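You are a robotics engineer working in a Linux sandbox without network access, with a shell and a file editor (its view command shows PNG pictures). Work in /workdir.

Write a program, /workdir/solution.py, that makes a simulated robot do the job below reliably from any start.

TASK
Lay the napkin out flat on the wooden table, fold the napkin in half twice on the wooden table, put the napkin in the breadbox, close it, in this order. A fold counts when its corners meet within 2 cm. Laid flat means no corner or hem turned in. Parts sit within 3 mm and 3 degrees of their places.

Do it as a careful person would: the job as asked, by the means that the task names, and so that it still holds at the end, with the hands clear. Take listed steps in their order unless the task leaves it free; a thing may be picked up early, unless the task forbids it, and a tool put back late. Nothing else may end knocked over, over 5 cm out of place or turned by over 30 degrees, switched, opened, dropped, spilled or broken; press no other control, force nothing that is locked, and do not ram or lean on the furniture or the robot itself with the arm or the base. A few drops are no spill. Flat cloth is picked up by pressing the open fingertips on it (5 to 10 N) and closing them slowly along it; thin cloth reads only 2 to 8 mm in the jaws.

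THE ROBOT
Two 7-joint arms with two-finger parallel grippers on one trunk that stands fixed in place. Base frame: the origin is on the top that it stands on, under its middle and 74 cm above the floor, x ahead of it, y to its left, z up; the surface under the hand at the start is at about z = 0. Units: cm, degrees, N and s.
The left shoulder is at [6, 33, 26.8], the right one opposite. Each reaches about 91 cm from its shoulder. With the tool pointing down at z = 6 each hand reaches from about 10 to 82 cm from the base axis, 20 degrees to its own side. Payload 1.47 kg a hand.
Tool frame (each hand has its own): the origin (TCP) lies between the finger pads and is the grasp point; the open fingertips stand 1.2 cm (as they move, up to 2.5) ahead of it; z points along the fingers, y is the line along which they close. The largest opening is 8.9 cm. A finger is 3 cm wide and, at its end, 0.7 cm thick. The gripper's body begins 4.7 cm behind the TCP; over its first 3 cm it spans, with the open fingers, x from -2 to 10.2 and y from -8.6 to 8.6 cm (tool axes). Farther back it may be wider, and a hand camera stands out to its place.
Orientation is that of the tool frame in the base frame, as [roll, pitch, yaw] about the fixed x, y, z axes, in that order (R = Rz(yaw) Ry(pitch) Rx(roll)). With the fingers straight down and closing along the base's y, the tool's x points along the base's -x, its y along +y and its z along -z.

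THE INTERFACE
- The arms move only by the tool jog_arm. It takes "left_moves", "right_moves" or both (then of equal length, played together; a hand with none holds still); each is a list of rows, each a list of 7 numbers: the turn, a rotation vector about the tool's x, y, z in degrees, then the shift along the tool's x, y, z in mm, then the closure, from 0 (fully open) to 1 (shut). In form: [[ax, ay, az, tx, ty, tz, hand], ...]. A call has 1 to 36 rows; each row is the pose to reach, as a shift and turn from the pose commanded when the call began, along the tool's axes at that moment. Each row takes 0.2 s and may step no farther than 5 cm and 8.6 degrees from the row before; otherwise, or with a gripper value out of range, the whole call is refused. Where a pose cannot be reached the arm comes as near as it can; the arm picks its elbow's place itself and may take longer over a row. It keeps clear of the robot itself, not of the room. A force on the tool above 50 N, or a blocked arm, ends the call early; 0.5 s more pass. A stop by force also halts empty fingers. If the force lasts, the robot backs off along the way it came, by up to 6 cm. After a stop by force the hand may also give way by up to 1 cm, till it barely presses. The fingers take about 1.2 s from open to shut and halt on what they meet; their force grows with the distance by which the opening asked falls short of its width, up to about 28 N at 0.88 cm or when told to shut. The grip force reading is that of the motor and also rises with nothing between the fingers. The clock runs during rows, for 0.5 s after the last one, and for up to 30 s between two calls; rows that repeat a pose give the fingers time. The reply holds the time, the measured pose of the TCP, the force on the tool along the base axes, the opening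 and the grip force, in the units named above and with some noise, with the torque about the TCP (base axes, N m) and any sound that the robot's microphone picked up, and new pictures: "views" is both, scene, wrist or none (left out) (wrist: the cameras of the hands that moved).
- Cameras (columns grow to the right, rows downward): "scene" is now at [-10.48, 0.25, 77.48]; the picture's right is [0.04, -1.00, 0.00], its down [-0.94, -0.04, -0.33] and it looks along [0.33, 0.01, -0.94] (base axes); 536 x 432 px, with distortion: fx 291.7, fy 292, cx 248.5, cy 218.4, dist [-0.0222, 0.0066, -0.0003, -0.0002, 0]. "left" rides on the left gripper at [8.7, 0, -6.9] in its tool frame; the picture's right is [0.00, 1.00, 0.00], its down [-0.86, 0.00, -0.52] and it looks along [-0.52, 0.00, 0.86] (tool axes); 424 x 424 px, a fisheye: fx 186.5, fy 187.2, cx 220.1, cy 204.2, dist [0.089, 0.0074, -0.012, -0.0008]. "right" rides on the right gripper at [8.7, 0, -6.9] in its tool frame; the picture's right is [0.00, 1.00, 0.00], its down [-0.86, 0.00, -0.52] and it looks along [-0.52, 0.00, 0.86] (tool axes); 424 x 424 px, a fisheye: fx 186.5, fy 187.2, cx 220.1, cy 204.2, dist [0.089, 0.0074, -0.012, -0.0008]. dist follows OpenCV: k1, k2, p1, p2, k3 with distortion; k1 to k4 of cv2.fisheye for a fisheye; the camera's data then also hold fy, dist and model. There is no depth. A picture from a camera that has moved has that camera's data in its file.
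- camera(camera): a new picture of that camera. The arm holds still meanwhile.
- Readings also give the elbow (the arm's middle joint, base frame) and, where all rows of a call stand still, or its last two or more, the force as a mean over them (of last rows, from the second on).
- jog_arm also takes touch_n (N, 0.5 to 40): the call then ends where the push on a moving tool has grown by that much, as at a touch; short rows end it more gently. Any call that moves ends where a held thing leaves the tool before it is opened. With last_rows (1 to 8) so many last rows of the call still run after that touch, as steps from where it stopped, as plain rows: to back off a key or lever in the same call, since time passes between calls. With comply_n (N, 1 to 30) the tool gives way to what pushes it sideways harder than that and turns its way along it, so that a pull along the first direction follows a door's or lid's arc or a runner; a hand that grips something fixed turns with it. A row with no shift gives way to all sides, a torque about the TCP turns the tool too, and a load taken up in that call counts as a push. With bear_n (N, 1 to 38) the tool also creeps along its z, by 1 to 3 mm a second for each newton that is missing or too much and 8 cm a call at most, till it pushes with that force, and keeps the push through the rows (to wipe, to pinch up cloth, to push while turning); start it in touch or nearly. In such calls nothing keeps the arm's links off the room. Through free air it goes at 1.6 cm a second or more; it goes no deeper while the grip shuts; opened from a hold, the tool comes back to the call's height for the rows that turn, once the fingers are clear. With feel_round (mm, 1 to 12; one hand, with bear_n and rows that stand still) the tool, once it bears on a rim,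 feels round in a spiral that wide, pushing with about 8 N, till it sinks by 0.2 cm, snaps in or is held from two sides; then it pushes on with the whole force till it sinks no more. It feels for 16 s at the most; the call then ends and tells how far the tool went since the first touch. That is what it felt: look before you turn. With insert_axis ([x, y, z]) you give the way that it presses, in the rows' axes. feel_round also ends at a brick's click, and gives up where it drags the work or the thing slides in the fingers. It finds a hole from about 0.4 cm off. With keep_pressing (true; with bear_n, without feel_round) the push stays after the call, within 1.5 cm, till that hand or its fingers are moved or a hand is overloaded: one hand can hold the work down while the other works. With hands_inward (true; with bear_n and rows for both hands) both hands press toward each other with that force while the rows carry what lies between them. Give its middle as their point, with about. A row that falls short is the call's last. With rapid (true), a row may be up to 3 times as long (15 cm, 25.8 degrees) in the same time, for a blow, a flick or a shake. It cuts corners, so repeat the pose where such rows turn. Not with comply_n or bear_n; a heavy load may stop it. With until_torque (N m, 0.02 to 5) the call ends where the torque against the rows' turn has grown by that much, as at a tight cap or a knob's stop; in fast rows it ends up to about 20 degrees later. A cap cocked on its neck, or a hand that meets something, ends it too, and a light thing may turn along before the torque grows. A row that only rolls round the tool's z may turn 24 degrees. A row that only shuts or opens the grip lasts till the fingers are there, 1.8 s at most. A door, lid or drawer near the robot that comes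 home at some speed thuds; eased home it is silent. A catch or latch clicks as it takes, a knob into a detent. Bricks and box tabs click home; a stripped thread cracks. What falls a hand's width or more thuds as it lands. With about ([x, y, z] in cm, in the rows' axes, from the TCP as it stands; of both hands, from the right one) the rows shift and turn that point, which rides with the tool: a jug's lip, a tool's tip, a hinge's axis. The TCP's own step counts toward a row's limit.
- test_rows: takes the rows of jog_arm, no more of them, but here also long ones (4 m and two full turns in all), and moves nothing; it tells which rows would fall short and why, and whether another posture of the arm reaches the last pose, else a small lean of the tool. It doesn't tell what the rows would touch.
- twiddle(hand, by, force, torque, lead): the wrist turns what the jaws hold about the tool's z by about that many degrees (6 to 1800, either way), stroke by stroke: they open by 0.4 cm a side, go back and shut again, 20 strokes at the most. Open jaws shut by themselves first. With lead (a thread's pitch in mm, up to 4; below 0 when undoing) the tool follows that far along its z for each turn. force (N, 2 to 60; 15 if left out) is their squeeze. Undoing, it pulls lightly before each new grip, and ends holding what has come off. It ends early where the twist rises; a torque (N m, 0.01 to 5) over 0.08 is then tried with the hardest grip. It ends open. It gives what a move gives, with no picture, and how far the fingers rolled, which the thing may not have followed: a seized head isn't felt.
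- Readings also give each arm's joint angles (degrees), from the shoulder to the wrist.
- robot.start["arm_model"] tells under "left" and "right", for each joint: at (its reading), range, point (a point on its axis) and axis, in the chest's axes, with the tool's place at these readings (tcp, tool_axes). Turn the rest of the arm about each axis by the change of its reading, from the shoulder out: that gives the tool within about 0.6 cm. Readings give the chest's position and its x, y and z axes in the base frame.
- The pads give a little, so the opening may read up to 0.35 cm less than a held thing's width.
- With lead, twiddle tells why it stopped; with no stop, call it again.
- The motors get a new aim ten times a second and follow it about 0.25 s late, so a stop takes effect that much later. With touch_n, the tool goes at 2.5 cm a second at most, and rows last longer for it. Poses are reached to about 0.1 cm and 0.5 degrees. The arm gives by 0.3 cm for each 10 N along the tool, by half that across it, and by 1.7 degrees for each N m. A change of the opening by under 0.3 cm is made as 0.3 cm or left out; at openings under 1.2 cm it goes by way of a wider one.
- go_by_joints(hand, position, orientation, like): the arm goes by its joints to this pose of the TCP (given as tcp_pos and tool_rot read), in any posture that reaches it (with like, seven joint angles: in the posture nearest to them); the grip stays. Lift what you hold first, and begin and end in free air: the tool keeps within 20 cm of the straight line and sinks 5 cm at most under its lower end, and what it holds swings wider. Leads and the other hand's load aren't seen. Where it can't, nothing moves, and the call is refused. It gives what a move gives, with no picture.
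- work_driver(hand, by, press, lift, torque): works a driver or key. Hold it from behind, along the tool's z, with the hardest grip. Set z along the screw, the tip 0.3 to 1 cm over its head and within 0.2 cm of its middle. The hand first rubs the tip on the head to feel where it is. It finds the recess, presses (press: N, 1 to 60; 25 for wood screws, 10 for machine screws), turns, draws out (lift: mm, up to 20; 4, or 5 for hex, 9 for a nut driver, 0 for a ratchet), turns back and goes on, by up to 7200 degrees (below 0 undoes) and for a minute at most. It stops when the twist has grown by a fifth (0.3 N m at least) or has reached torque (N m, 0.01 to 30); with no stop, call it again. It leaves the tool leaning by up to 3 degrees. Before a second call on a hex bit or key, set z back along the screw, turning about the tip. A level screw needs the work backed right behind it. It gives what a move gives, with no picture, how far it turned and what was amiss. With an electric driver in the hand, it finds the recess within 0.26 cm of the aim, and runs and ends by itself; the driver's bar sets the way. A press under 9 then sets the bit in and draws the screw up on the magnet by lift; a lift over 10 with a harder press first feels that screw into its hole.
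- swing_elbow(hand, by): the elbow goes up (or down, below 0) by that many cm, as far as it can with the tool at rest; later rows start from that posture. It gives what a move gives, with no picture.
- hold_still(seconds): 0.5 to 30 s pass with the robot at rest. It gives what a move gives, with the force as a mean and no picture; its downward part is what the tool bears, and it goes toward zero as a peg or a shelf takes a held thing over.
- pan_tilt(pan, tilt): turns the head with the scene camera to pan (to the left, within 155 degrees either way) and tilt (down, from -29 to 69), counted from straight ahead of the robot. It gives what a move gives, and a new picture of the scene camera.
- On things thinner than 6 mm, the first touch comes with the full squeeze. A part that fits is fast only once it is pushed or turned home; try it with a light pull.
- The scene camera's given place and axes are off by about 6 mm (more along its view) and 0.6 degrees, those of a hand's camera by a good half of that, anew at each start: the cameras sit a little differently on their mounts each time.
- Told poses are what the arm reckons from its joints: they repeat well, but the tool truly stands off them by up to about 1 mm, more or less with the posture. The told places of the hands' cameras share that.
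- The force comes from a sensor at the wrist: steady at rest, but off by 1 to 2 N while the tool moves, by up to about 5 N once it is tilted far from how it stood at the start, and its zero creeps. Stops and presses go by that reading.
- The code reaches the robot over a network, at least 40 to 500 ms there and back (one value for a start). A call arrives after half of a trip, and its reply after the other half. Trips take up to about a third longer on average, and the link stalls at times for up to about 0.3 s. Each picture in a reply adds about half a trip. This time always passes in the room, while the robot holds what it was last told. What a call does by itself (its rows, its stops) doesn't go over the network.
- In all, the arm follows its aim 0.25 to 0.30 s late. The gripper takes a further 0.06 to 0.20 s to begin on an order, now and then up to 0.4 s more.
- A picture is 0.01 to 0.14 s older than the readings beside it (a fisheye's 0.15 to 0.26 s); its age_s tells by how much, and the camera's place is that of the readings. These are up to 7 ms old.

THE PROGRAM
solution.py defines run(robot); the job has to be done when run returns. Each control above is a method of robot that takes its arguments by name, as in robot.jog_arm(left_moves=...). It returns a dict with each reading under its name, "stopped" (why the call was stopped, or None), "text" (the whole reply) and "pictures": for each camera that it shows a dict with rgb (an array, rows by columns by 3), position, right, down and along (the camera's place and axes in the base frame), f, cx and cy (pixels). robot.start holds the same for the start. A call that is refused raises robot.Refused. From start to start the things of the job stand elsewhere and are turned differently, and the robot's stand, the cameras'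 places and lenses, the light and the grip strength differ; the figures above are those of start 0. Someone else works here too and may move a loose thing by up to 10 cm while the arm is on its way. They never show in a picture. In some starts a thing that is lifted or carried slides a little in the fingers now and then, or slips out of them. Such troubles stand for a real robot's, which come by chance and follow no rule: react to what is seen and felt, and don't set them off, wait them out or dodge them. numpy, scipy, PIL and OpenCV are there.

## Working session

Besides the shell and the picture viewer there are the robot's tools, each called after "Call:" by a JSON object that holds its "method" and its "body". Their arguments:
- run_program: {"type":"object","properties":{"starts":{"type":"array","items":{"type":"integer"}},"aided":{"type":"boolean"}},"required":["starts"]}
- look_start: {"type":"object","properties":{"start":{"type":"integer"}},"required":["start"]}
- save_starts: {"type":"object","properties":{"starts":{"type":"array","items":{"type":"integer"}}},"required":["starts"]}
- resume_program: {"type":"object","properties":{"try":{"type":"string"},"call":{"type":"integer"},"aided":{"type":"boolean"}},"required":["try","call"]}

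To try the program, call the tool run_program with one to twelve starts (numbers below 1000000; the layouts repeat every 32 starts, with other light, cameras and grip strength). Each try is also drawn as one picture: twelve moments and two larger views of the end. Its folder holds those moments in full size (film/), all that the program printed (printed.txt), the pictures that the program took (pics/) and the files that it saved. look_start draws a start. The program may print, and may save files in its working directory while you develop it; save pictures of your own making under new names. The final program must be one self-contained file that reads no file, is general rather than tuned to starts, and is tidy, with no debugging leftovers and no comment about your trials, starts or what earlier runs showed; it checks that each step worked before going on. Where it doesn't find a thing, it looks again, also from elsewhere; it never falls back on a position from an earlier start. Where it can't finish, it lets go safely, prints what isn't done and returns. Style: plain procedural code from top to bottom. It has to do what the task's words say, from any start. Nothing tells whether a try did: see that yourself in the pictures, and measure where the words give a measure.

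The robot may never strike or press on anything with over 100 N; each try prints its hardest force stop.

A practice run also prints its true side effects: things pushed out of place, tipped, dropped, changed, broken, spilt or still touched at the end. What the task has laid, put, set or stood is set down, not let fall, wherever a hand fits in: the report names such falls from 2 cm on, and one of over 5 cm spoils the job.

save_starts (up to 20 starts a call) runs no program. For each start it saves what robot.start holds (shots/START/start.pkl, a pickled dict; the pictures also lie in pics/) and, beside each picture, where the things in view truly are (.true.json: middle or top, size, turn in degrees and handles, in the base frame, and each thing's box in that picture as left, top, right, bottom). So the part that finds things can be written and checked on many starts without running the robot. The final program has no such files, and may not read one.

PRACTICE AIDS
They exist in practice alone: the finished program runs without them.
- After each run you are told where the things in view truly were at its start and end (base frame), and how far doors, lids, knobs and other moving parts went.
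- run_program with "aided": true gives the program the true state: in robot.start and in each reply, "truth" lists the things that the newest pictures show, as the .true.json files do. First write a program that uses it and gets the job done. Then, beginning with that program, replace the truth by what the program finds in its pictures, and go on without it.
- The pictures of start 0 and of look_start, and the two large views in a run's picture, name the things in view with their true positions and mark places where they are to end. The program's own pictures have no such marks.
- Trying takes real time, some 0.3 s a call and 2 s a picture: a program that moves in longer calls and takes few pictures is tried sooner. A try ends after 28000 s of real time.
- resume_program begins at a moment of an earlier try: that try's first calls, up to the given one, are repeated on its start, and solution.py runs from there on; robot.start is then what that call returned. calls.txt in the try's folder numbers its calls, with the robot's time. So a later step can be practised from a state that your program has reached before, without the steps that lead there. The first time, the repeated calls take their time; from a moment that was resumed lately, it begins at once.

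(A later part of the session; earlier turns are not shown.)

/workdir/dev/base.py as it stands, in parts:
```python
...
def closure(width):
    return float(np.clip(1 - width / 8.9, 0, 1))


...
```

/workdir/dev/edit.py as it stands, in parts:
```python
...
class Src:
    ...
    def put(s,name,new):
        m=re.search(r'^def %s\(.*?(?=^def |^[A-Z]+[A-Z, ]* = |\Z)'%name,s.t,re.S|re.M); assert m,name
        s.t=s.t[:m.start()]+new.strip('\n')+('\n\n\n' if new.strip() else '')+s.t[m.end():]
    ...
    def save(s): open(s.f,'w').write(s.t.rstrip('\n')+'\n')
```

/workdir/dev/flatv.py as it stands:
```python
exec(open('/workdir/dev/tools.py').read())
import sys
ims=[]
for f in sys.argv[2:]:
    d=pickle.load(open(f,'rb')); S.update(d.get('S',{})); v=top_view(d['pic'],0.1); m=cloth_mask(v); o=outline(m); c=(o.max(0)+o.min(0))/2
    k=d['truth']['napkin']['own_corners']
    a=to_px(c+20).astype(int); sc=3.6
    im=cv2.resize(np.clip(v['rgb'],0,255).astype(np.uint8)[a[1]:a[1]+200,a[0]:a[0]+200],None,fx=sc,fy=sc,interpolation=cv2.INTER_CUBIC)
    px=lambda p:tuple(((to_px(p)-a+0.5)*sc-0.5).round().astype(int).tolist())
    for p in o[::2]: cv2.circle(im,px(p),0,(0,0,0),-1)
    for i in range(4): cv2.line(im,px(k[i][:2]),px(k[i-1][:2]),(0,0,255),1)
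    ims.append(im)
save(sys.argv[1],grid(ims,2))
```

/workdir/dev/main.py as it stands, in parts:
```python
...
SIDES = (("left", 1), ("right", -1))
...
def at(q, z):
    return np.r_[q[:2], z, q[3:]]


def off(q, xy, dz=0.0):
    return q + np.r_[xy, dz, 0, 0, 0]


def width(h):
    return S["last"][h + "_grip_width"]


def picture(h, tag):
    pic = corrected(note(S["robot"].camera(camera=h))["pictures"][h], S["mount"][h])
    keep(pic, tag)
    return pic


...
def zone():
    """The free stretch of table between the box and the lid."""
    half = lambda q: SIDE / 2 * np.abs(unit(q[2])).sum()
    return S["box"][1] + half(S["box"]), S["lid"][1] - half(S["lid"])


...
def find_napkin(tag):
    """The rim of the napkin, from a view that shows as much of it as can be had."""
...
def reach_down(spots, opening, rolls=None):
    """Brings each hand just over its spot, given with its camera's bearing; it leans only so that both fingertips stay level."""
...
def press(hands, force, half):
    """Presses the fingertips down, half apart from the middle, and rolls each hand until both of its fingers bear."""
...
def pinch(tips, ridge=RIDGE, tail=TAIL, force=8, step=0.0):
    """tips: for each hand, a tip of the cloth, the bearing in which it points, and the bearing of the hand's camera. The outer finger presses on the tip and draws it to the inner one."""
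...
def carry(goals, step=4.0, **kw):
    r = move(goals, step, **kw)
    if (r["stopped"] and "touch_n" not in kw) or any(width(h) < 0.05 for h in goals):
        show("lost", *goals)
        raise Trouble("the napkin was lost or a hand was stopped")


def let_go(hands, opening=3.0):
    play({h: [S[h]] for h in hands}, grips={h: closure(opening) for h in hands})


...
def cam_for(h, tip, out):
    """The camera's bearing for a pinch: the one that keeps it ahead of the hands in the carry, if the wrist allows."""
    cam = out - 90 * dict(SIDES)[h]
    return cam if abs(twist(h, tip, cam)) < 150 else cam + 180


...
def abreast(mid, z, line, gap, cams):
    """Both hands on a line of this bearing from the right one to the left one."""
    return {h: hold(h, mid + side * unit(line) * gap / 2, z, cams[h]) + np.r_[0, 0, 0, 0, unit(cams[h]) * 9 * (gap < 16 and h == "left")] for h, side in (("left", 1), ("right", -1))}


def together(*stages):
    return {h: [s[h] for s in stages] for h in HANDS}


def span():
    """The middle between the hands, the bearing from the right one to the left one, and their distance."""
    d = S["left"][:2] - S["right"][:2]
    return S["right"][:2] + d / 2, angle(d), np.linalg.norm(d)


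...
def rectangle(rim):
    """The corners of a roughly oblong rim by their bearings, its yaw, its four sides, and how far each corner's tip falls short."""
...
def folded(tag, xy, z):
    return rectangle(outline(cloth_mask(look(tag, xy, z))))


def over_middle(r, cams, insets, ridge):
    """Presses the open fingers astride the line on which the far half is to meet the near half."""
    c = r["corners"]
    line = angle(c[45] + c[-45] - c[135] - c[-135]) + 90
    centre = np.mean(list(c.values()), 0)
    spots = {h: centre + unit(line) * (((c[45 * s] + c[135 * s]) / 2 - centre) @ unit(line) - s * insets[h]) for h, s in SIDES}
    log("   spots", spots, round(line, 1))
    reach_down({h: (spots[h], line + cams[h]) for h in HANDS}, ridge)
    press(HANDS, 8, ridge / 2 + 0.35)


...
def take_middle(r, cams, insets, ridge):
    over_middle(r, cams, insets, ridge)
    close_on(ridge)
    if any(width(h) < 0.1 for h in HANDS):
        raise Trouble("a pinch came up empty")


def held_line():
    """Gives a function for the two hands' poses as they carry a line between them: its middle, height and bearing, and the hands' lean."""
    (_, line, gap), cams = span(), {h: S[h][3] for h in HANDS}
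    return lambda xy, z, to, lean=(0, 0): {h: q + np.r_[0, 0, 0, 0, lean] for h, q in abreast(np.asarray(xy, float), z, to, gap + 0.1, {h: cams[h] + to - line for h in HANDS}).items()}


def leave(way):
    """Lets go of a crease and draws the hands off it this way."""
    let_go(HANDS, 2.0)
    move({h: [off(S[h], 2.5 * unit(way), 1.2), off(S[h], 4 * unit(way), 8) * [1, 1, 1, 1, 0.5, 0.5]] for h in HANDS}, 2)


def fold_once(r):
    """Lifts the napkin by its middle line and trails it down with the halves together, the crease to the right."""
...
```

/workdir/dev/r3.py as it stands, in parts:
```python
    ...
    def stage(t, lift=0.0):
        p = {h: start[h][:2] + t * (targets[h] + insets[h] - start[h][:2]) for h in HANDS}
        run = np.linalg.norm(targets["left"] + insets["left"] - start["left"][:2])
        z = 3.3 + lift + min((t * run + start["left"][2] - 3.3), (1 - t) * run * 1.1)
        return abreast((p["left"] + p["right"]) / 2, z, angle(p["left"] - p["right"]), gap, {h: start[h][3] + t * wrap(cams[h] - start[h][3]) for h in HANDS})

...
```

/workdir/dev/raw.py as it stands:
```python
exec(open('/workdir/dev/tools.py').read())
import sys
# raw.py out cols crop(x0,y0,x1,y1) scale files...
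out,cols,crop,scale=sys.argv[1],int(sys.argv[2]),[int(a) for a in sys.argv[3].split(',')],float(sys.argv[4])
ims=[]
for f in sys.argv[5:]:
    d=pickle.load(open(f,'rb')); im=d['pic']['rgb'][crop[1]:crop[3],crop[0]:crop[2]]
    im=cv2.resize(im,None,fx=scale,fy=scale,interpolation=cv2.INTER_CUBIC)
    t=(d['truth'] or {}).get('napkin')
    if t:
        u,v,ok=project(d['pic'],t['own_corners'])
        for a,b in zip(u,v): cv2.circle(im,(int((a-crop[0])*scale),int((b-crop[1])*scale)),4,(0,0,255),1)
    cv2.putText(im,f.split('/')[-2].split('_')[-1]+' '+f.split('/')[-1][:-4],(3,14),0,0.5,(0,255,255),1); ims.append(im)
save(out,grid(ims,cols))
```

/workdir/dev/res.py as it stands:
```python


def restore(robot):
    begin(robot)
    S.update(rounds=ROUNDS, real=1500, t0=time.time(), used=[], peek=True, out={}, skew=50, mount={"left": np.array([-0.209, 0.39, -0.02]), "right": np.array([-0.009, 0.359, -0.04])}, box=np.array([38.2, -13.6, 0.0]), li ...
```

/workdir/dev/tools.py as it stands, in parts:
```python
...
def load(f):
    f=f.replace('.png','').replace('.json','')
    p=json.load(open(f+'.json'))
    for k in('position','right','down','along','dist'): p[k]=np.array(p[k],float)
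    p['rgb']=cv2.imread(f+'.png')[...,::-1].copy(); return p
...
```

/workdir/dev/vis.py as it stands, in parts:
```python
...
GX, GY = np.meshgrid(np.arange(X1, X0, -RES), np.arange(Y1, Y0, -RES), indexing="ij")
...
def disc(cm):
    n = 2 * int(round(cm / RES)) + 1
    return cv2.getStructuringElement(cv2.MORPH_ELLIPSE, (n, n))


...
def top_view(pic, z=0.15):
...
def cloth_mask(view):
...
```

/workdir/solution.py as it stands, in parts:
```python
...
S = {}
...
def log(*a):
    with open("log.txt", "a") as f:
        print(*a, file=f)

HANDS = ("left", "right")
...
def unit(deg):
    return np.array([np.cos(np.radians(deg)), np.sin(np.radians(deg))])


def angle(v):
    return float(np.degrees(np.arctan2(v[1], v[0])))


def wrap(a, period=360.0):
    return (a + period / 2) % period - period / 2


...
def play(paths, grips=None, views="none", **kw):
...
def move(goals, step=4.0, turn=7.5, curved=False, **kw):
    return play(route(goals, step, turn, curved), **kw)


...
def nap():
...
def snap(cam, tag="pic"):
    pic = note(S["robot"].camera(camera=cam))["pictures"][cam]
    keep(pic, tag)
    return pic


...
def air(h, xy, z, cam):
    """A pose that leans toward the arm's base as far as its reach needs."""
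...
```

View /tmp/a.png

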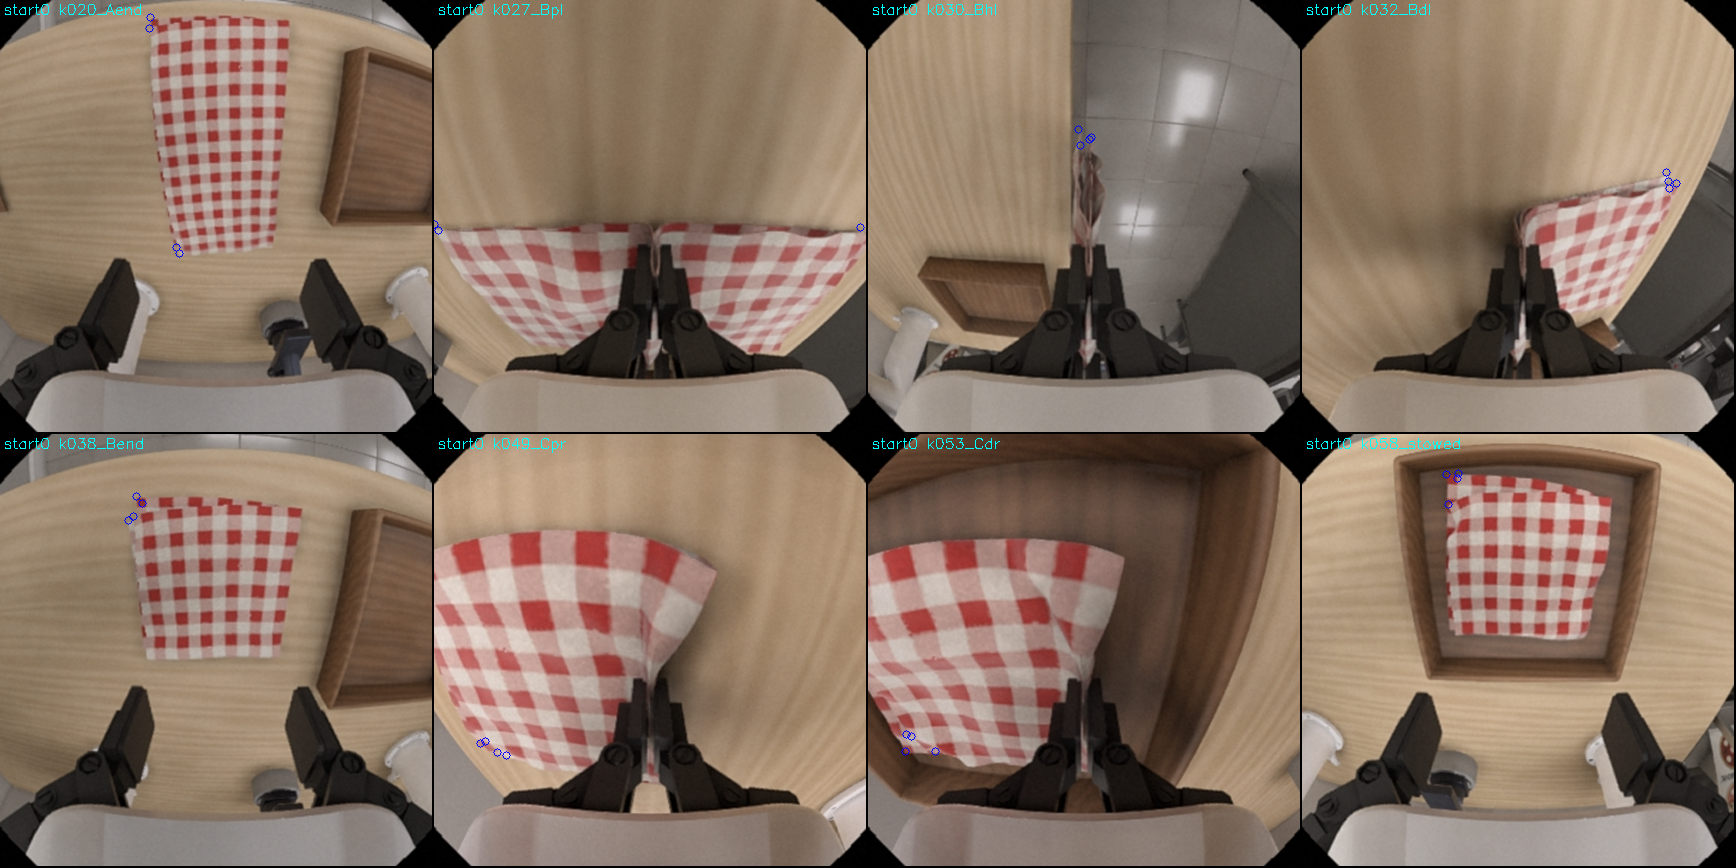

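```bash
cd /workdir/dev; cat edit.py build.sh; cat > e1.py <<'EOF'
from edit import Src
s=Src('main.py')
s.put('over_middle','''def over_middle(r, cams, insets, ridge):
    """Presses the open fingers astride the middles of the left and right sides."""
    ends = {h: (r["corners"][45 * s] + r["corners"][135 * s]) / 2 for h, s in SIDES}
    line = angle(ends["left"] - ends["right"])
    spots = {h: ends[h] - unit(line) * s * insets[h] for h, s in SIDES}
    log("   spots", spots, round(line, 1))
    reach_down({h: (spots[h], line + cams[h]) for h in HANDS}, ridge)
    press(HANDS, 8, ridge / 2 + 0.35)
''')
s.save()
EOF
PYTHONPATH=. python e1.py
cat > r6.py <<'EOF'


def true_corners(r):
    k = np.array(S["truth"]["napkin"]["own_corners"])[:, :2]
    r["corners"] = {o: k[np.argmax(k @ unit(o))] for o in r["corners"]}
    return r


def one_hand_in(h, y, cam, drop, tag):
    x = S["edge"]
    carry({h: [at(S[h], drop + 2), air(h, [x + 3, y], drop + 3, cam), air(h, [x + 3, y], drop + 3, cam)]}, 2.5)
    snap("scene", tag + "h"); nap()
    carry({h: [air(h, [x + s, y], z, cam) for s, z in ((3, 9), (-1, 6.5), (-8, 4.6), (-drop - 3, 3.9))]}, 2.5)
    let_go([h], 2.5)
    move({h: [off(S[h], [-2.5, 0], 1.2), off(S[h], [-4, 0], 8)]}, 2)
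    return folded(tag + "end", [x - 16, y], 18)


def run(robot):
    restore(robot)
    try:
        r = true_corners(rectangle(find_napkin("u01")["rim"]))
        S["peek"] = False
        r = fold_once(r)
        take_middle(r, {"left": 0, "right": 180}, {"left": 2.0, "right": 1.3}, 8.4)
        picture("left", "Bp"); nap()
        (mid, line, _), stage = span(), held_line()
        x, y = S["edge"], zone()[0] + 14
        carry(together(stage(mid, 19, line), stage([x - 8, y + 6], 30, 90), stage([x - 8, y + 6], 30, 90)), 2.5)
        picture("left", "Bh"); snap("scene", "Bh"); nap()
        let_go(["left"], 4)
        move({"left": [off(S["left"], [0, 4], 4), off(S["left"], [0, 20], 4)]})
        snap("scene", "Bfree"); nap()
        q = S["right"]
        play({"right": [off(q, [0, 0], dz) for dz in (4, -4, 4, -4, 4, -4, 0, 0, 0, 0)]}, rapid=True)
        snap("scene", "Bshaken"); nap()
        r = one_hand_in("right", y - 2, S["right"][3], 26, "B")
        k = np.array(S["truth"]["napkin"]["own_corners"])[:, :2]
        out = angle(k.mean(0) - np.mean(list(r["corners"].values()), 0))
        tip = k.mean(0) + unit(out) * ((k - k.mean(0)) @ unit(out)).max()
        log("stack", tip, out)
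        pinch({"left": (tip, out, cam_for("left", tip, out))}, 6.0, -0.5)
        picture("left", "Sp"); nap()
        carry({"left": at(S["left"], 14)}, 2.5)
        picture("left", "Sl"); nap()
        one_hand_in("left", y + 6, wrap(S["left"][3] + 180 - out), 26, "S")
    except Trouble as e:
        log("   TROUBLE:", e)
EOF
sh build.sh res.py r6.py; python -c "import ast;ast.parse(open('../solution.py').read())"
```

```text
import re
class Src:
    def __init__(s,f): s.f=f; s.t=open(f).read()
    def put(s,name,new):
        m=re.search(r'^def %s\(.*?(?=^def |^[A-Z]+[A-Z, ]* = |\Z)'%name,s.t,re.S|re.M); assert m,name
        s.t=s.t[:m.start()]+new.strip('\n')+('\n\n\n' if new.strip() else '')+s.t[m.end():]
    def sub(s,a,b):
        assert a in s.t,a
        s.t=s.t.replace(a,b)
    def save(s): open(s.f,'w').write(s.t.rstrip('\n')+'\n')
cd /workdir/dev; cat base.py vis.py vbox.py main.py "$@" > ../solution.py; python -c "import ast;ast.parse(open('/workdir/solution.py').read())"
```

Call:
{"method": "resume_program", "body": {"try": "035_start0", "call": 185, "aided": true}}

```text
start 0: the program ran to its end; ended at 534 s after 50 calls; force stops 0; side effects: none; picture: runs/038_start0/film.png
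truly, at the start (base frame, cm): napkin middle [7.6, 58.5, 1.8], its own corners [[5.6, 62.8, 0.1], [13.8, 66.0, 1.2], [14.9, 55.0, 0.4], [-1.5, 51.3, 0.1]], 27% lying open; wooden table top [15.3, 16.0, 0.0], turned -90.0 degrees; breadbox inside top [38.3, -14.0, 0.6], turned 90.0 degrees; breadbox lid middle [39.3, 58.0, 2.1], turned 90.0 degrees; breadbox middle [38.3, -14.0, 2.5], turned 90.0 degrees
truly, at the end (base frame, cm): napkin middle [40.1, 12.2, 1.3], its own corners [[43.1, 12.6, 0.1], [47.6, 15.2, 0.6], [57.6, 16.2, -0.3], [46.9, 7.0, 0.1]], 27% lying open; wooden table top [15.3, 16.0, 0.0], turned -90.0 degrees; breadbox inside top [38.3, -14.0, 0.6], turned 90.0 degrees; breadbox lid middle [39.2, 66.9, 2.1], turned 90.0 degrees; breadbox middle [38.3, -14.0, 2.5], turned 90.0 degrees
```

```bash
cd /workdir; R=runs/038_start0; grep -v SHORT $R/log.txt | cut -c1-190; ls $R/*.pkl; python dev/raw.py /tmp/a.png 4 40,20,400,380 1.2 $R/k*_Bp.pkl $R/k*_Bend.pkl $R/k*_Sp.pkl $R/k*_Send.pkl
```

```text
[u01] call=2 t=419.7 real=4
     napkin [[19.6, 14.7, 0.1], [19.8, 48.8, 0.1], [54.1, 49.3, 0.1], [53.5, 15.6, 0.3]] 1.0 0.7 apart [33.7 33.9 34.1 34.3 47.3 48.9]
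   rect {45: [53.7, 48.9], 135: [19.6, 49.4], -135: [19.6, 15.2], -45: [53.5, 15.2]} yaw 0 sides [34.1 34.2 33.9 33.7] short [ 0.5  0.7 -0.2  0.6] area 1155 dent 0.5
   spots {'left': array([36.93112226, 47.45011137]), 'right': array([36.56887774, 16.74988863])} 89.3
     press left 0.41 z 2.39 right 0.42 z 2.40
[ridge] call=8 t=440.3 real=49
     left [37.2 47.5  2.6 89.2 -0.1 -0.3] force=[-0.7, 0.5, 8.1] moment=[-0.06, -0.09, 0.0] grip_width=0.2 elbow=[11.81, 35.69, 55.89]
     right [36.7 17.   2.6 89.4 -0.4 -0.3] force=[-0.6, -0.8, 8.1] moment=[-0.02, 0.0, 0.0] grip_width=0.2 elbow=[20.3, -16.09, 46.7]
[hang] call=9 t=445.1 real=78
     left [51.6 29.5 19.6  0.2  0.1  0.4] force=[-0.6, 0.5, -0.8] moment=[-0.07, -0.1, 0.04] grip_width=0.2 elbow=[11.01, 32.61, 56.1]
     right [21.  29.1 19.5  0.2  0.1 -3.3] force=[0.0, -0.3, -0.1] moment=[0.04, -0.04, 0.03] grip_width=0.2 elbow=[12.68, -13.79, 48.6]
[down] call=10 t=449.7 real=105
     left [ 51.6   6.5   3.6   0.3  -0.1 -16.1] force=[-0.7, 0.7, -0.5] moment=[-0.1, -0.14, -0.03] grip_width=0.2 elbow=[24.29, 23.99, 48.41]
     right [ 21.    6.4   3.7   0.4   0.2 -16. ] force=[-0.4, 0.0, -0.2] moment=[0.02, -0.11, -0.02] grip_width=0.2 elbow=[10.89, -24.69, 55.0]
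[Aend] call=15 t=458.0 real=128
     napkin [[17.9, 21.5, 0.1], [52.1, 22.8, 0.1], [54.0, 21.7, 0.1], [19.6, 22.4, 0.1]] 0.5 1.4 apart [ 1.9  2.2 32.5 34.2 34.4 36.1]
   rect {45: [53.3, 23.0], 135: [18.2, 22.7], -135: [18.4, 5.8], -45: [53.0, 5.8]} yaw 0 sides [35.1 16.9 34.6 17.2] short [1.3 0.8 0.9 0.5] area 588 dent 1.0
   spots {'left': array([35.73273679, 20.8302809 ]), 'right': array([35.68787741,  7.09999306])} 89.8
     press left 0.40 z 1.70 right -0.43 z 1.55
[ridge] call=21 t=479.8 real=233
     left [36.  20.6  2.8 89.8 -0.3  8.3] force=[-2.0, -0.2, 8.4] moment=[-0.06, -0.17, 0.06] grip_width=0.39 elbow=[9.7, 31.0, 56.31]
     right [ 35.9   7.4   2.7 -90.3  -0.3  -0.4] force=[0.0, 0.5, 9.1] moment=[0.07, 0.03, 0.0] grip_width=1.01 elbow=[19.7, -22.29, 50.9]
     napkin [[23.2, 23.0, 0.2], [48.3, 23.2, 0.1], [50.5, 22.1, 0.1], [23.7, 22.9, 0.1]] 0.39 3.7 apart [ 0.5  2.5 24.6 25.1 26.8 27.3]
     napkin [[45.6, 27.7, 14.3], [47.0, 28.1, 15.2], [47.0, 28.3, 12.8], [46.1, 26.7, 13.8]] 0.07 30.2 apart [1.2 1.7 2.1 2.1 2.2 2.4]
     napkin [[45.7, 14.9, 8.1], [49.5, 17.0, 8.7], [48.5, 12.6, 4.4], [48.2, 13.5, 7.3]] 0.1 29.6 apart [3.  3.1 4.  4.4 5.2 6.2]
     napkin [[45.7, 15.4, 8.1], [49.2, 17.0, 8.9], [47.8, 12.0, 4.1], [47.5, 12.7, 7.0]] 0.09 29.8 apart [3.  3.4 3.9 5.  5.7 7.1]
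     napkin [[55.4, 14.7, 8.1], [58.7, 17.5, 9.0], [58.2, 12.5, 3.8], [57.9, 13.1, 6.7]] 0.09 29.4 apart [3.  3.3 4.4 5.  5.6 7.2]
[Bend] call=38 t=511.4 real=416
     napkin [[42.1, 13.2, 0.1], [42.6, 18.0, 0.1], [47.6, 9.5, 0.1], [44.7, 9.6, 0.1]] 0.25 2.8 apart [2.9 4.4 4.8 6.6 8.7 9.9]
   rect {45: [47.3, 11.5], 135: [29.3, 23.7], -135: [19.5, 11.1], -45: [39.7, 0.4]} yaw -32 sides [21.7 16.  22.8 13.5] short [0.8 3.4 1.1 3.7] area 306 dent 3.4
stack [47.30599463 12.84370737] 5.024977662700366
     press left -0.68 z 2.42
     press left -0.89 z 2.34
     press left -0.88 z 2.29
     press left -0.43 z 2.27
[pinch] call=46 t=527.9 real=482
     left [ 42.3  12.4   2.8 -85.    1.7   0.1] force=[0.9, 0.8, 5.7] moment=[-0.05, -0.06, 0.01] grip_width=0.11 elbow=[17.3, 29.09, 54.11]
     napkin [[42.2, 13.1, 0.0], [43.0, 18.0, 0.1], [43.5, 10.7, 1.8], [44.7, 9.5, 0.1]] 0.23 2.8 apart [2.4 3.3 4.4 5.  7.5 8.7]
     napkin [[42.2, 13.2, 0.1], [41.8, 14.6, 4.2], [42.9, 8.7, 12.2], [44.8, 9.5, 0.1]] 0.21 12.2 apart [ 4.4  4.5  7.2 10.  12.3 12.9]
   STOPPED: stopped in row 12 (left hand): the held thing left the tool; the commanded pose is now the measured one ('left', array([ 46.,  14.,  28., -47.,   2.,   0.]), [7.48, 31.21, 56.51]
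[lost] call=50 t=533.5 real=518
     left [ 45.5  13.7  28.1 -46.7   1.9   0.4] force=[-1.0, 0.1, -0.4] moment=[-0.01, -0.16, 0.02] grip_width=0.0 elbow=[7.48, 31.21, 56.51]
   TROUBLE: the napkin was lost or a hand was stopped
runs/038_start0/k002_u01.pkl
runs/038_start0/k015_Aend.pkl
runs/038_start0/k022_Bp.pkl
runs/038_start0/k024_Bh.pkl
runs/038_start0/k025_Bh.pkl
runs/038_start0/k028_Bfree.pkl
runs/038_start0/k030_Bshaken.pkl
runs/038_start0/k032_Bh.pkl
runs/038_start0/k038_Bend.pkl
runs/038_start0/k047_Sp.pkl
runs/038_start0/k049_Sl.pklTraceback (most recent call last):
  File "/workdir/dev/raw.py", line 7, in <module>
    d=pickle.load(open(f,'rb')); im=d['pic']['rgb'][crop[1]:crop[3],crop[0]:crop[2]]
                  ~~~~^^^^^^^^
FileNotFoundError: [Errno 2] No such file or directory: 'runs/038_start0/k*_Send.pkl'
```

View /workdir/runs/038_start0/film.png

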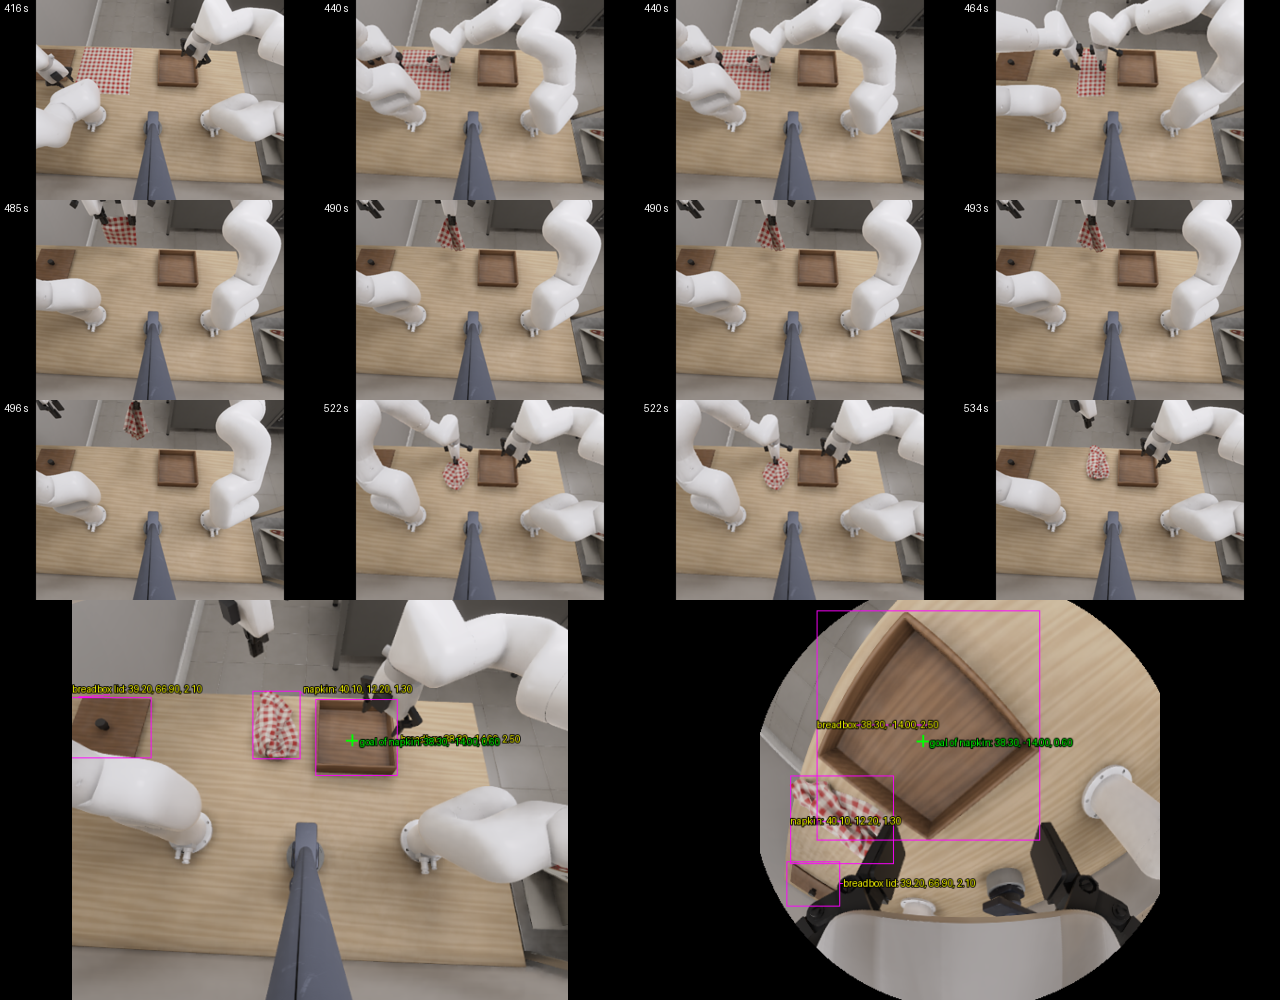

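```bash
cd /workdir/runs; python - <<'EOF'
import re,glob,numpy as np,ast
for f in sorted(glob.glob('03[0-5]_start*/log.txt')):
    out=[]
    prev=''
    for l in open(f):
        m=re.match(r'\s+napkin (\[\[.*\]\]) ([\d.]+) ',l)
        if m and prev.startswith('[u') and float(m.group(2))>0.95:
            k=np.array(ast.literal_eval(m.group(1)))[:,:2]
            s=np.linalg.norm(k-np.roll(k,1,0),axis=1)
            d=np.linalg.norm(k[0]-k[2])-np.linalg.norm(k[1]-k[3])
            out.append(f"{d*0.707:.1f}({s.min():.1f})")
        prev=l
    if out: print(f[:-8],*out)
EOF
cd /workdir; R=runs/038_start0; python dev/raw.py /tmp/a.png 3 110,120,330,340 2.6 $R/k022_Bp.pkl $R/k024_Bh.pkl $R/k015_Aend.pkl
```

```text
030_start8 0.3(29.8)
031_start0 0.3(33.6) 0.7(33.7)
035_start0 1.1(33.7)
035_start1 1.3(31.5) 0.8(32.1) 1.4(31.5)
035_start28 -0.4(32.8)
035_start5 2.1(31.9) 1.3(30.5) 0.9(31.8) 1.9(32.4) 1.4(32.5) -0.5(31.8) 0.9(32.7)
035_start8 -0.9(26.1) -0.7(26.5) 1.6(30.4) 2.2(31.2) 2.7(31.2) 1.5(30.8) 1.8(31.3)
```

View /tmp/a.png

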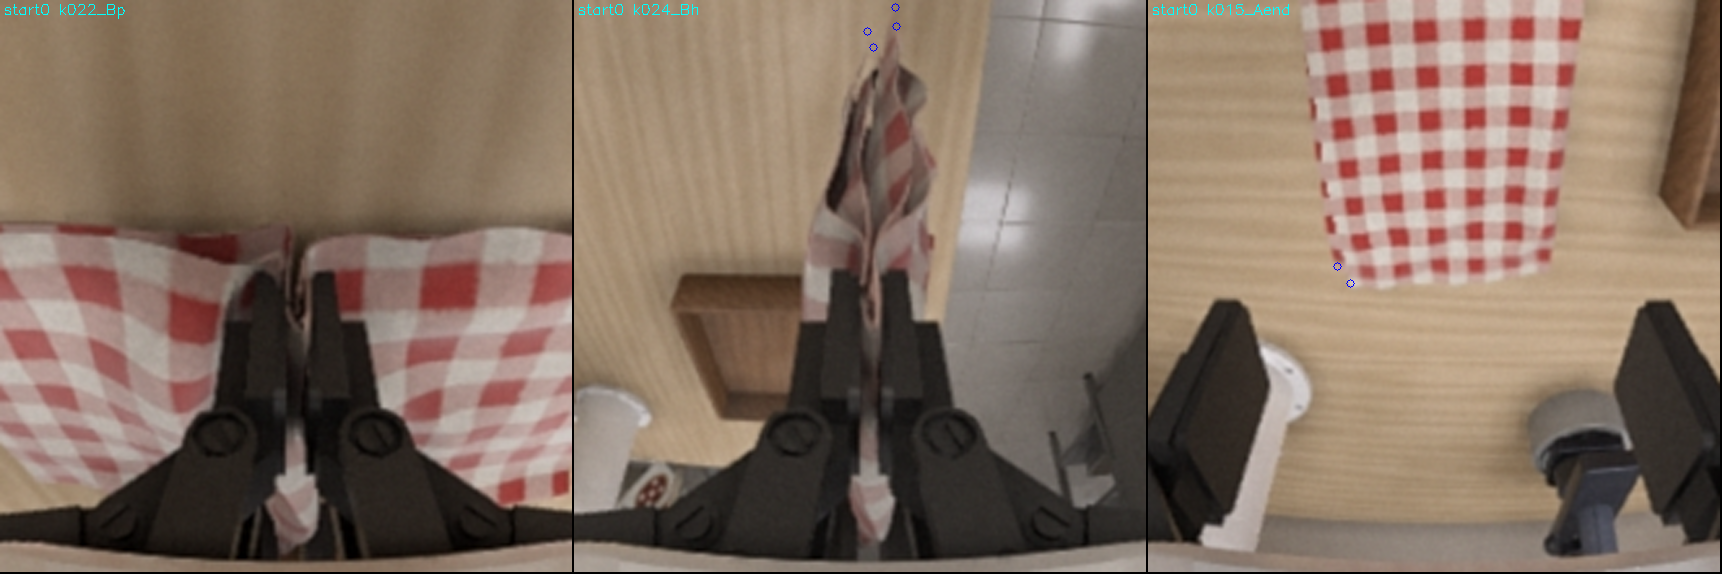

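```bash
cd /workdir; cat dev/tools.py; R=runs/038_start0; python dev/flatv.py /tmp/a.png $R/k002_u01.pkl $R/k015_Aend.pkl; cat > /tmp/t.py <<'EOF'
exec(open('/workdir/dev/tools.py').read())
import sys,glob
for f in sys.argv[1:]:
    d=pickle.load(open(f,'rb')); S.update(d.get('S',{})); v=top_view(d['pic'],0.1); m=cv2.erode(cloth_mask(v),disc(1.0))>0
    t=d['truth']['napkin']
    if t['lies_open']<0.95: continue
    val=np.minimum(v['red'],0.7)[m]; val=val-val.mean(); X=np.stack([GX[m],GY[m]],1)[::3]; val=val[::3]
    from scipy.optimize import minimize
    amp=lambda k:-abs(np.exp(2j*np.pi*X@k)@val)/len(val)
    a0=max(np.arange(-45,45,1.0),key=lambda a:-amp(unit(a)/2.95)-amp(unit(a+90)/2.95))
    ks=[minimize(amp,unit(a)/2.95,method='Nelder-Mead',options={'xatol':1e-5,'initial_simplex':unit(a)/2.95+np.array([[0,0],[.004,0],[0,.004]])}) for a in (a0,a0+90)]
    k=np.array(t['own_corners'])[:,:2]
    far=np.argmax(k@[1,1]); dd=np.linalg.norm(k[far]-k[far-2])-np.linalg.norm(k[far-1]-k[far-3])
    print(f[5:],'periods',[round(1/np.linalg.norm(q.x),3) for q in ks],'amp',[round(-q.fun,3) for q in ks],'s',round(np.radians(angle(ks[1].x)-angle(ks[0].x)-90)*34.4,2),'truth s',round(dd*.707,2),'far',far,'minside',np.linalg.norm(k-np.roll(k,1,0),axis=1).min().round(1))
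EOF
python /tmp/t.py $R/k002_u01.pkl runs/03[15]_start*/k*_u*.pkl
```

```text
import json,pickle,glob,os
exec(open('/workdir/dev/base.py').read()); exec(open('/workdir/dev/vis.py').read()); exec(open('/workdir/dev/vbox.py').read())
def load(f):
    f=f.replace('.png','').replace('.json','')
    p=json.load(open(f+'.json'))
    for k in('position','right','down','along','dist'): p[k]=np.array(p[k],float)
    p['rgb']=cv2.imread(f+'.png')[...,::-1].copy(); return p
def save(f,im): cv2.imwrite(f,np.ascontiguousarray(im[...,::-1]) if im.ndim==3 else im)
def grid(ims,cols):
    H=max(a.shape[0] for a in ims);W=max(a.shape[1] for a in ims)
    ims=[np.pad(a,((0,H-a.shape[0]+2),(0,W-a.shape[1]+2),(0,0))) for a in ims]
    while len(ims)%cols: ims.append(np.zeros_like(ims[0]))
    return np.vstack([np.hstack(ims[i:i+cols]) for i in range(0,len(ims),cols)])
def draw(view,mask,pts=(),pad=6,scale=2,centre=None,half=None,label=''):
    im=np.clip(view['rgb'],0,255).astype(np.uint8); im[~view['ok']]//=3
    o=outline(mask)
    if centre is None:
        if len(o)==0: return np.zeros((50,50,3),np.uint8)
        centre=(o.max(0)+o.min(0))/2; half=half or (o.max(0)-o.min(0)).max()/2+pad
    a=to_px(np.array(centre)+half).astype(int).clip(0); b=to_px(np.array(centre)-half).astype(int)
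    im=cv2.resize(im[a[1]:b[1],a[0]:b[0]],None,fx=scale,fy=scale,interpolation=cv2.INTER_CUBIC)
    f=lambda p:tuple(((to_px(p)-a+0.5)*scale-0.5).round().astype(int).tolist())
    for p in o[::2]: cv2.circle(im,f(p),0,(0,255,0),-1)
    for p,txt,col in pts:
        cv2.circle(im,f(p),4,col,1); cv2.putText(im,txt,tuple(np.add(f(p),(5,-3)).tolist()),0,0.45,col,1)
    cv2.putText(im,label,(3,14),0,0.5,(0,255,255),1)
    return im
038_start0/k002_u01.pkl periods [np.float64(2.984), np.float64(2.969)] amp [np.float64(0.097), np.float64(0.096)] s 0.16 truth s 1.1 far 2 minside 33.7
031_start0/k010_u01.pkl periods [np.float64(2.988), np.float64(2.983)] amp [np.float64(0.102), np.float64(0.101)] s 0.4 truth s 0.35 far 2 minside 33.6
031_start0/k031_u02.pkl periods [np.float64(2.967), np.float64(2.966)] amp [np.float64(0.085), np.float64(0.085)] s 0.56 truth s 0.25 far 2 minside 31.4
031_start0/k052_u03.pkl periods [np.float64(2.972), np.float64(2.941)] amp [np.float64(0.091), np.float64(0.096)] s 0.68 truth s 0.7 far 2 minside 33.7
035_start0/k186_u10.pkl periods [np.float64(2.983), np.float64(2.966)] amp [np.float64(0.098), np.float64(0.097)] s 0.17 truth s 1.1 far 2 minside 33.7
035_start1/k083_u05.pkl periods [np.float64(2.946), np.float64(2.972)] amp [np.float64(0.094), np.float64(0.099)] s -0.7 truth s -1.35 far 3 minside 31.5
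035_start1/k094_u06.pkl periods [np.float64(2.966), np.float64(2.965)] amp [np.float64(0.096), np.float64(0.099)] s -0.55 truth s -0.85 far 3 minside 32.1
035_start1/k113_u07.pkl periods [np.float64(2.938), np.float64(2.947)] amp [np.float64(0.097), np.float64(0.096)] s -1.34 truth s -1.37 far 3 minside 31.5
035_start1/k123_u08.pkl periods [np.float64(2.939), np.float64(2.923)] amp [np.float64(0.094), np.float64(0.093)] s -1.84 truth s -2.07 far 3 minside 32.5
035_start28/k207_u11.pkl periods [np.float64(2.979), np.float64(2.976)] amp [np.float64(0.108), np.float64(0.112)] s -0.07 truth s 0.4 far 1 minside 32.8
035_start5/k073_u04.pkl periods [np.float64(2.888), np.float64(2.927)] amp [np.float64(0.087), np.float64(0.084)] s 1.61 truth s 2.1 far 0 minside 31.9
035_start5/k092_u05.pkl periods [np.float64(2.945), np.float64(2.952)] amp [np.float64(0.079), np.float64(0.081)] s 1.15 truth s 1.33 far 0 minside 30.5
035_start5/k102_u06.pkl periods [np.float64(2.958), np.float64(2.958)] amp [np.float64(0.081), np.float64(0.081)] s 0.98 truth s 0.94 far 0 minside 31.8
035_start5/k120_u07.pkl periods [np.float64(2.948), np.float64(2.981)] amp [np.float64(0.088), np.float64(0.086)] s 0.88 truth s 1.85 far 0 minside 32.4
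035_start5/k130_u08.pkl periods [np.float64(2.969), np.float64(2.985)] amp [np.float64(0.084), np.float64(0.083)] s 0.62 truth s 1.45 far 0 minside 32.5
035_start5/k148_u09.pkl periods [np.float64(2.931), np.float64(2.985)] amp [np.float64(0.074), np.float64(0.082)] s -0.06 truth s 2.0 far 3 minside 27.4
035_start5/k167_u10.pkl periods [np.float64(2.955), np.float64(2.973)] amp [np.float64(0.076), np.float64(0.08)] s 0.35 truth s 0.46 far 3 minside 31.8
035_start5/k205_u12.pkl periods [np.float64(2.97), np.float64(2.973)] amp [np.float64(0.083), np.float64(0.083)] s 0.18 truth s -0.95 far 3 minside 32.7
035_start8/k065_u04.pkl periods [np.float64(2.969), np.float64(2.972)] amp [np.float64(0.104), np.float64(0.105)] s -0.15 truth s 0.91 far 1 minside 26.1
035_start8/k085_u05.pkl periods [np.float64(2.963), np.float64(2.962)] amp [np.float64(0.103), np.float64(0.104)] s -0.43 truth s 0.66 far 1 minside 26.5
035_start8/k104_u06.pkl periods [np.float64(2.97), np.float64(2.992)] amp [np.float64(0.105), np.float64(0.106)] s -0.21 truth s -1.55 far 1 minside 30.4
035_start8/k115_u07.pkl periods [np.float64(2.981), np.float64(2.98)] amp [np.float64(0.106), np.float64(0.106)] s -0.11 truth s -2.2 far 1 minside 31.2
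035_start8/k147_u09.pkl periods [np.float64(2.902), np.float64(2.958)] amp [np.float64(0.099), np.float64(0.103)] s -1.27 truth s -3.45 far 1 minside 30.8
035_start8/k158_u10.pkl periods [np.float64(2.968), np.float64(2.972)] amp [np.float64(0.105), np.float64(0.106)] s -0.22 truth s -2.66 far 1 minside 31.2
035_start8/k175_u11.pkl periods [np.float64(2.966), np.float64(2.985)] amp [np.float64(0.104), np.float64(0.106)] s -0.15 truth s -1.45 far 1 minside 30.8
035_start8/k186_u12.pkl periods [np.float64(2.975), np.float64(2.983)] amp [np.float64(0.106), np.float64(0.105)] s -0.15 truth s -1.75 far 1 minside 31.3
```

View /tmp/a.png

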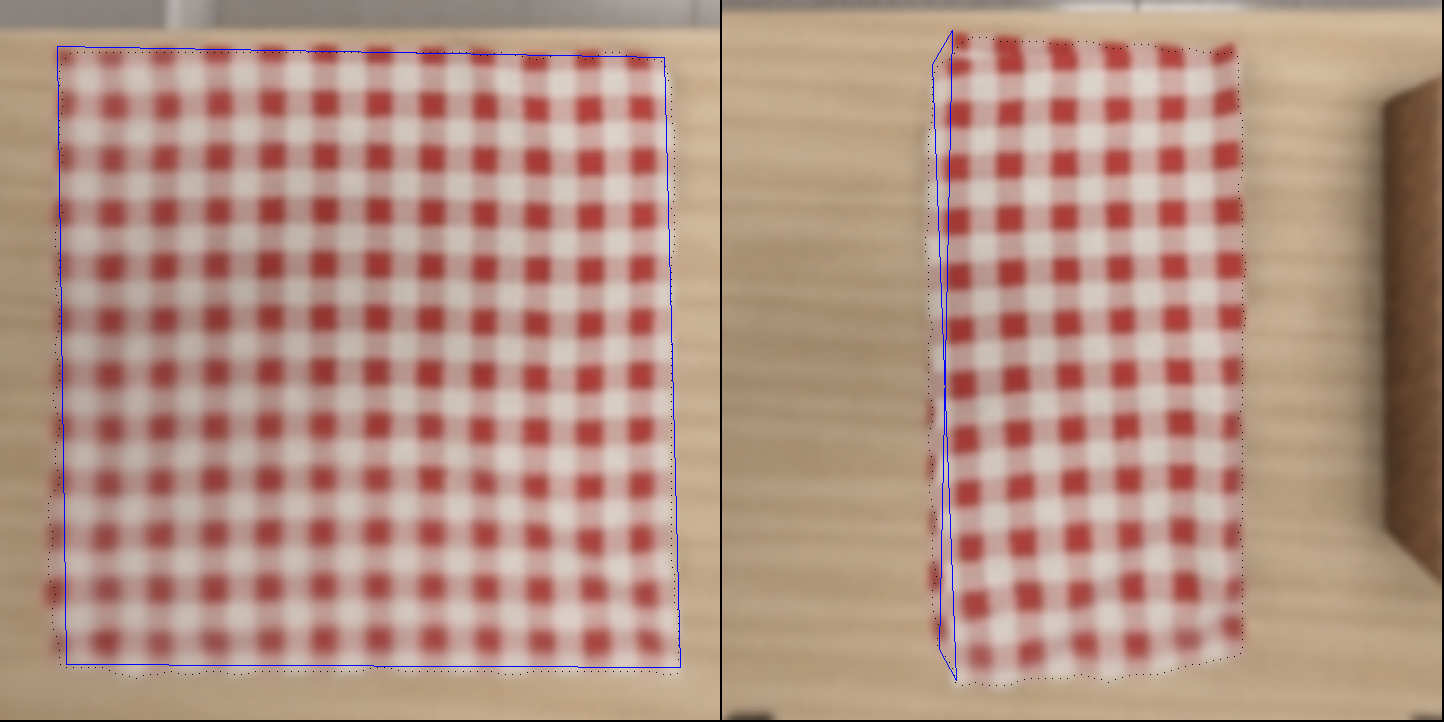

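```bash
cd /workdir/dev; cat > e1.py <<'EOF'
from edit import Src
s=Src('main.py')
s.put('held_line','''def held_line(pull=0.1):
    """Gives a function for the two hands' poses as they carry a line between them: its middle, height and bearing, and the hands' lean."""
    (_, line, gap), cams = span(), {h: S[h][3] for h in HANDS}
    return lambda xy, z, to, lean=(0, 0), pull=pull: {h: q + np.r_[0, 0, 0, 0, lean] for h, q in abreast(np.asarray(xy, float), z, to, gap + pull, {h: cams[h] + to - line for h in HANDS}).items()}
''')
s.save()
EOF
PYTHONPATH=. python e1.py
cat > r7.py <<'EOF'


def state(tag, h="left"):
    picture(h, tag)
    k = np.array(S["truth"]["napkin"]["own_corners"])
    r = S["last"]
    log("  ==", tag, "gap %.2f" % span()[2], "F", r["left_force"], r["right_force"], "w", width("left"), width("right"), "rel0", (k[1:] - k[0]).round(1).tolist(), "d12", (k[2] - k[1]).round(1))


def run(robot):
    restore(robot)
    try:
        r = rectangle(find_napkin("u01")["rim"])
        S["peek"] = False
        r["corners"] = {o: c + [0.1, 0] for o, c in r["corners"].items()}
        take_middle(r, {"left": 0, "right": 0}, {"left": 1.6, "right": 1.6}, 5.2)
        state("Ap")
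        (mid, line, _), stage = span(), held_line(0.4)
        x, y = S["edge"] - 18, zone()[0] + 8
        carry(together(stage(mid, 19, line), stage([x, y + 21], 21, line / 2), stage([x, y + 23], 21, 0)), 2.5)
        for pull in (0.4, 0.8, 1.2, 1.6, 1.0):
            q = stage([x, y + 23], 21, 0, pull=pull)
            play({h: [q[h]] * 4 for h in HANDS})
            state("Ah%d" % (pull * 10))
        snap("scene", "Ah")
        carry(together(*[stage([x, y + s], z, 0, (0, -lean), 1.0) for s, z, lean in ((22, 17.3, 0), (19.5, 15.8, 0), (15, 14.6, 2), (10, 10.8, 8), (5, 6.3, 13), (0, 3.7, 16))]), 2)
        state("Ad")
        leave(-90)
        r = folded("Aend", [x - 2, y + 8], 24)
        over_middle(r, {"left": 0, "right": 180}, {"left": 1.8, "right": -0.2}, 7.6)
        state("Bo")
        for widths in ([6.8, 6, 5.2, 4.4, 3.6, 3, 3], [2.3, 1.6, 1.6], [0.8, 0, 0]):
            play({h: [S[h]] * len(widths) for h in HANDS}, grips={h: [closure(w) for w in widths] for h in HANDS}, bear_n=8)
            state("Bp%d" % (widths[-1] * 10))
        (mid, line, _), stage = span(), held_line(0.2)
        x, y = S["edge"], zone()[0] + 14
        carry(together(stage(mid, 19, line), stage([x + 3, y], 20, 90)), 2.5)
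        for pull in (0.2, 0.6, 1.0, 0.7):
            q = stage([x + 3, y], 20, 90, pull=pull)
            play({h: [q[h]] * 4 for h in HANDS})
            state("Bh%d" % (pull * 10))
        carry(together(*[stage([x + s, y], z, 90, (-lean, 0), 0.7) for s, z, lean in ((3, 9, 0), (-1, 6.5, 0), (-8, 4.6, 12), (-20, 3.9, 22))]), 2)
        state("Bd")
        leave(180)
        folded("Bend", [x - 16, y], 18)
    except Trouble as e:
        log("   TROUBLE:", e)
EOF
sh build.sh res.py r7.py
```

```text
(no output)
```

Call:
{"method": "resume_program", "body": {"try": "035_start0", "call": 185, "aided": true}}

```text
start 0: the program ran to its end; ended at 517 s after 50 calls; force stops 0; side effects: napkin is still touched; picture: runs/039_start0/film.png
truly, at the start (base frame, cm): napkin middle [7.6, 58.5, 1.8], its own corners [[5.6, 62.8, 0.1], [13.8, 66.0, 1.2], [14.9, 55.0, 0.4], [-1.5, 51.3, 0.1]], 27% lying open; wooden table top [15.3, 16.0, 0.0], turned -90.0 degrees; breadbox inside top [38.3, -14.0, 0.6], turned 90.0 degrees; breadbox lid middle [39.3, 58.0, 2.1], turned 90.0 degrees; breadbox middle [38.3, -14.0, 2.5], turned 90.0 degrees
truly, at the end (base frame, cm): napkin middle [46.6, 13.3, 0.9], its own corners [[53.5, 21.1, 0.1], [54.0, 21.2, 0.1], [56.2, 20.0, 0.2], [55.9, 19.2, 0.0]], 23% lying open; wooden table top [15.3, 16.0, 0.0], turned -90.0 degrees; breadbox inside top [38.3, -14.0, 0.6], turned 90.0 degrees; breadbox lid middle [39.2, 66.9, 2.1], turned 90.0 degrees; breadbox middle [38.3, -14.0, 2.5], turned 90.0 degrees
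```

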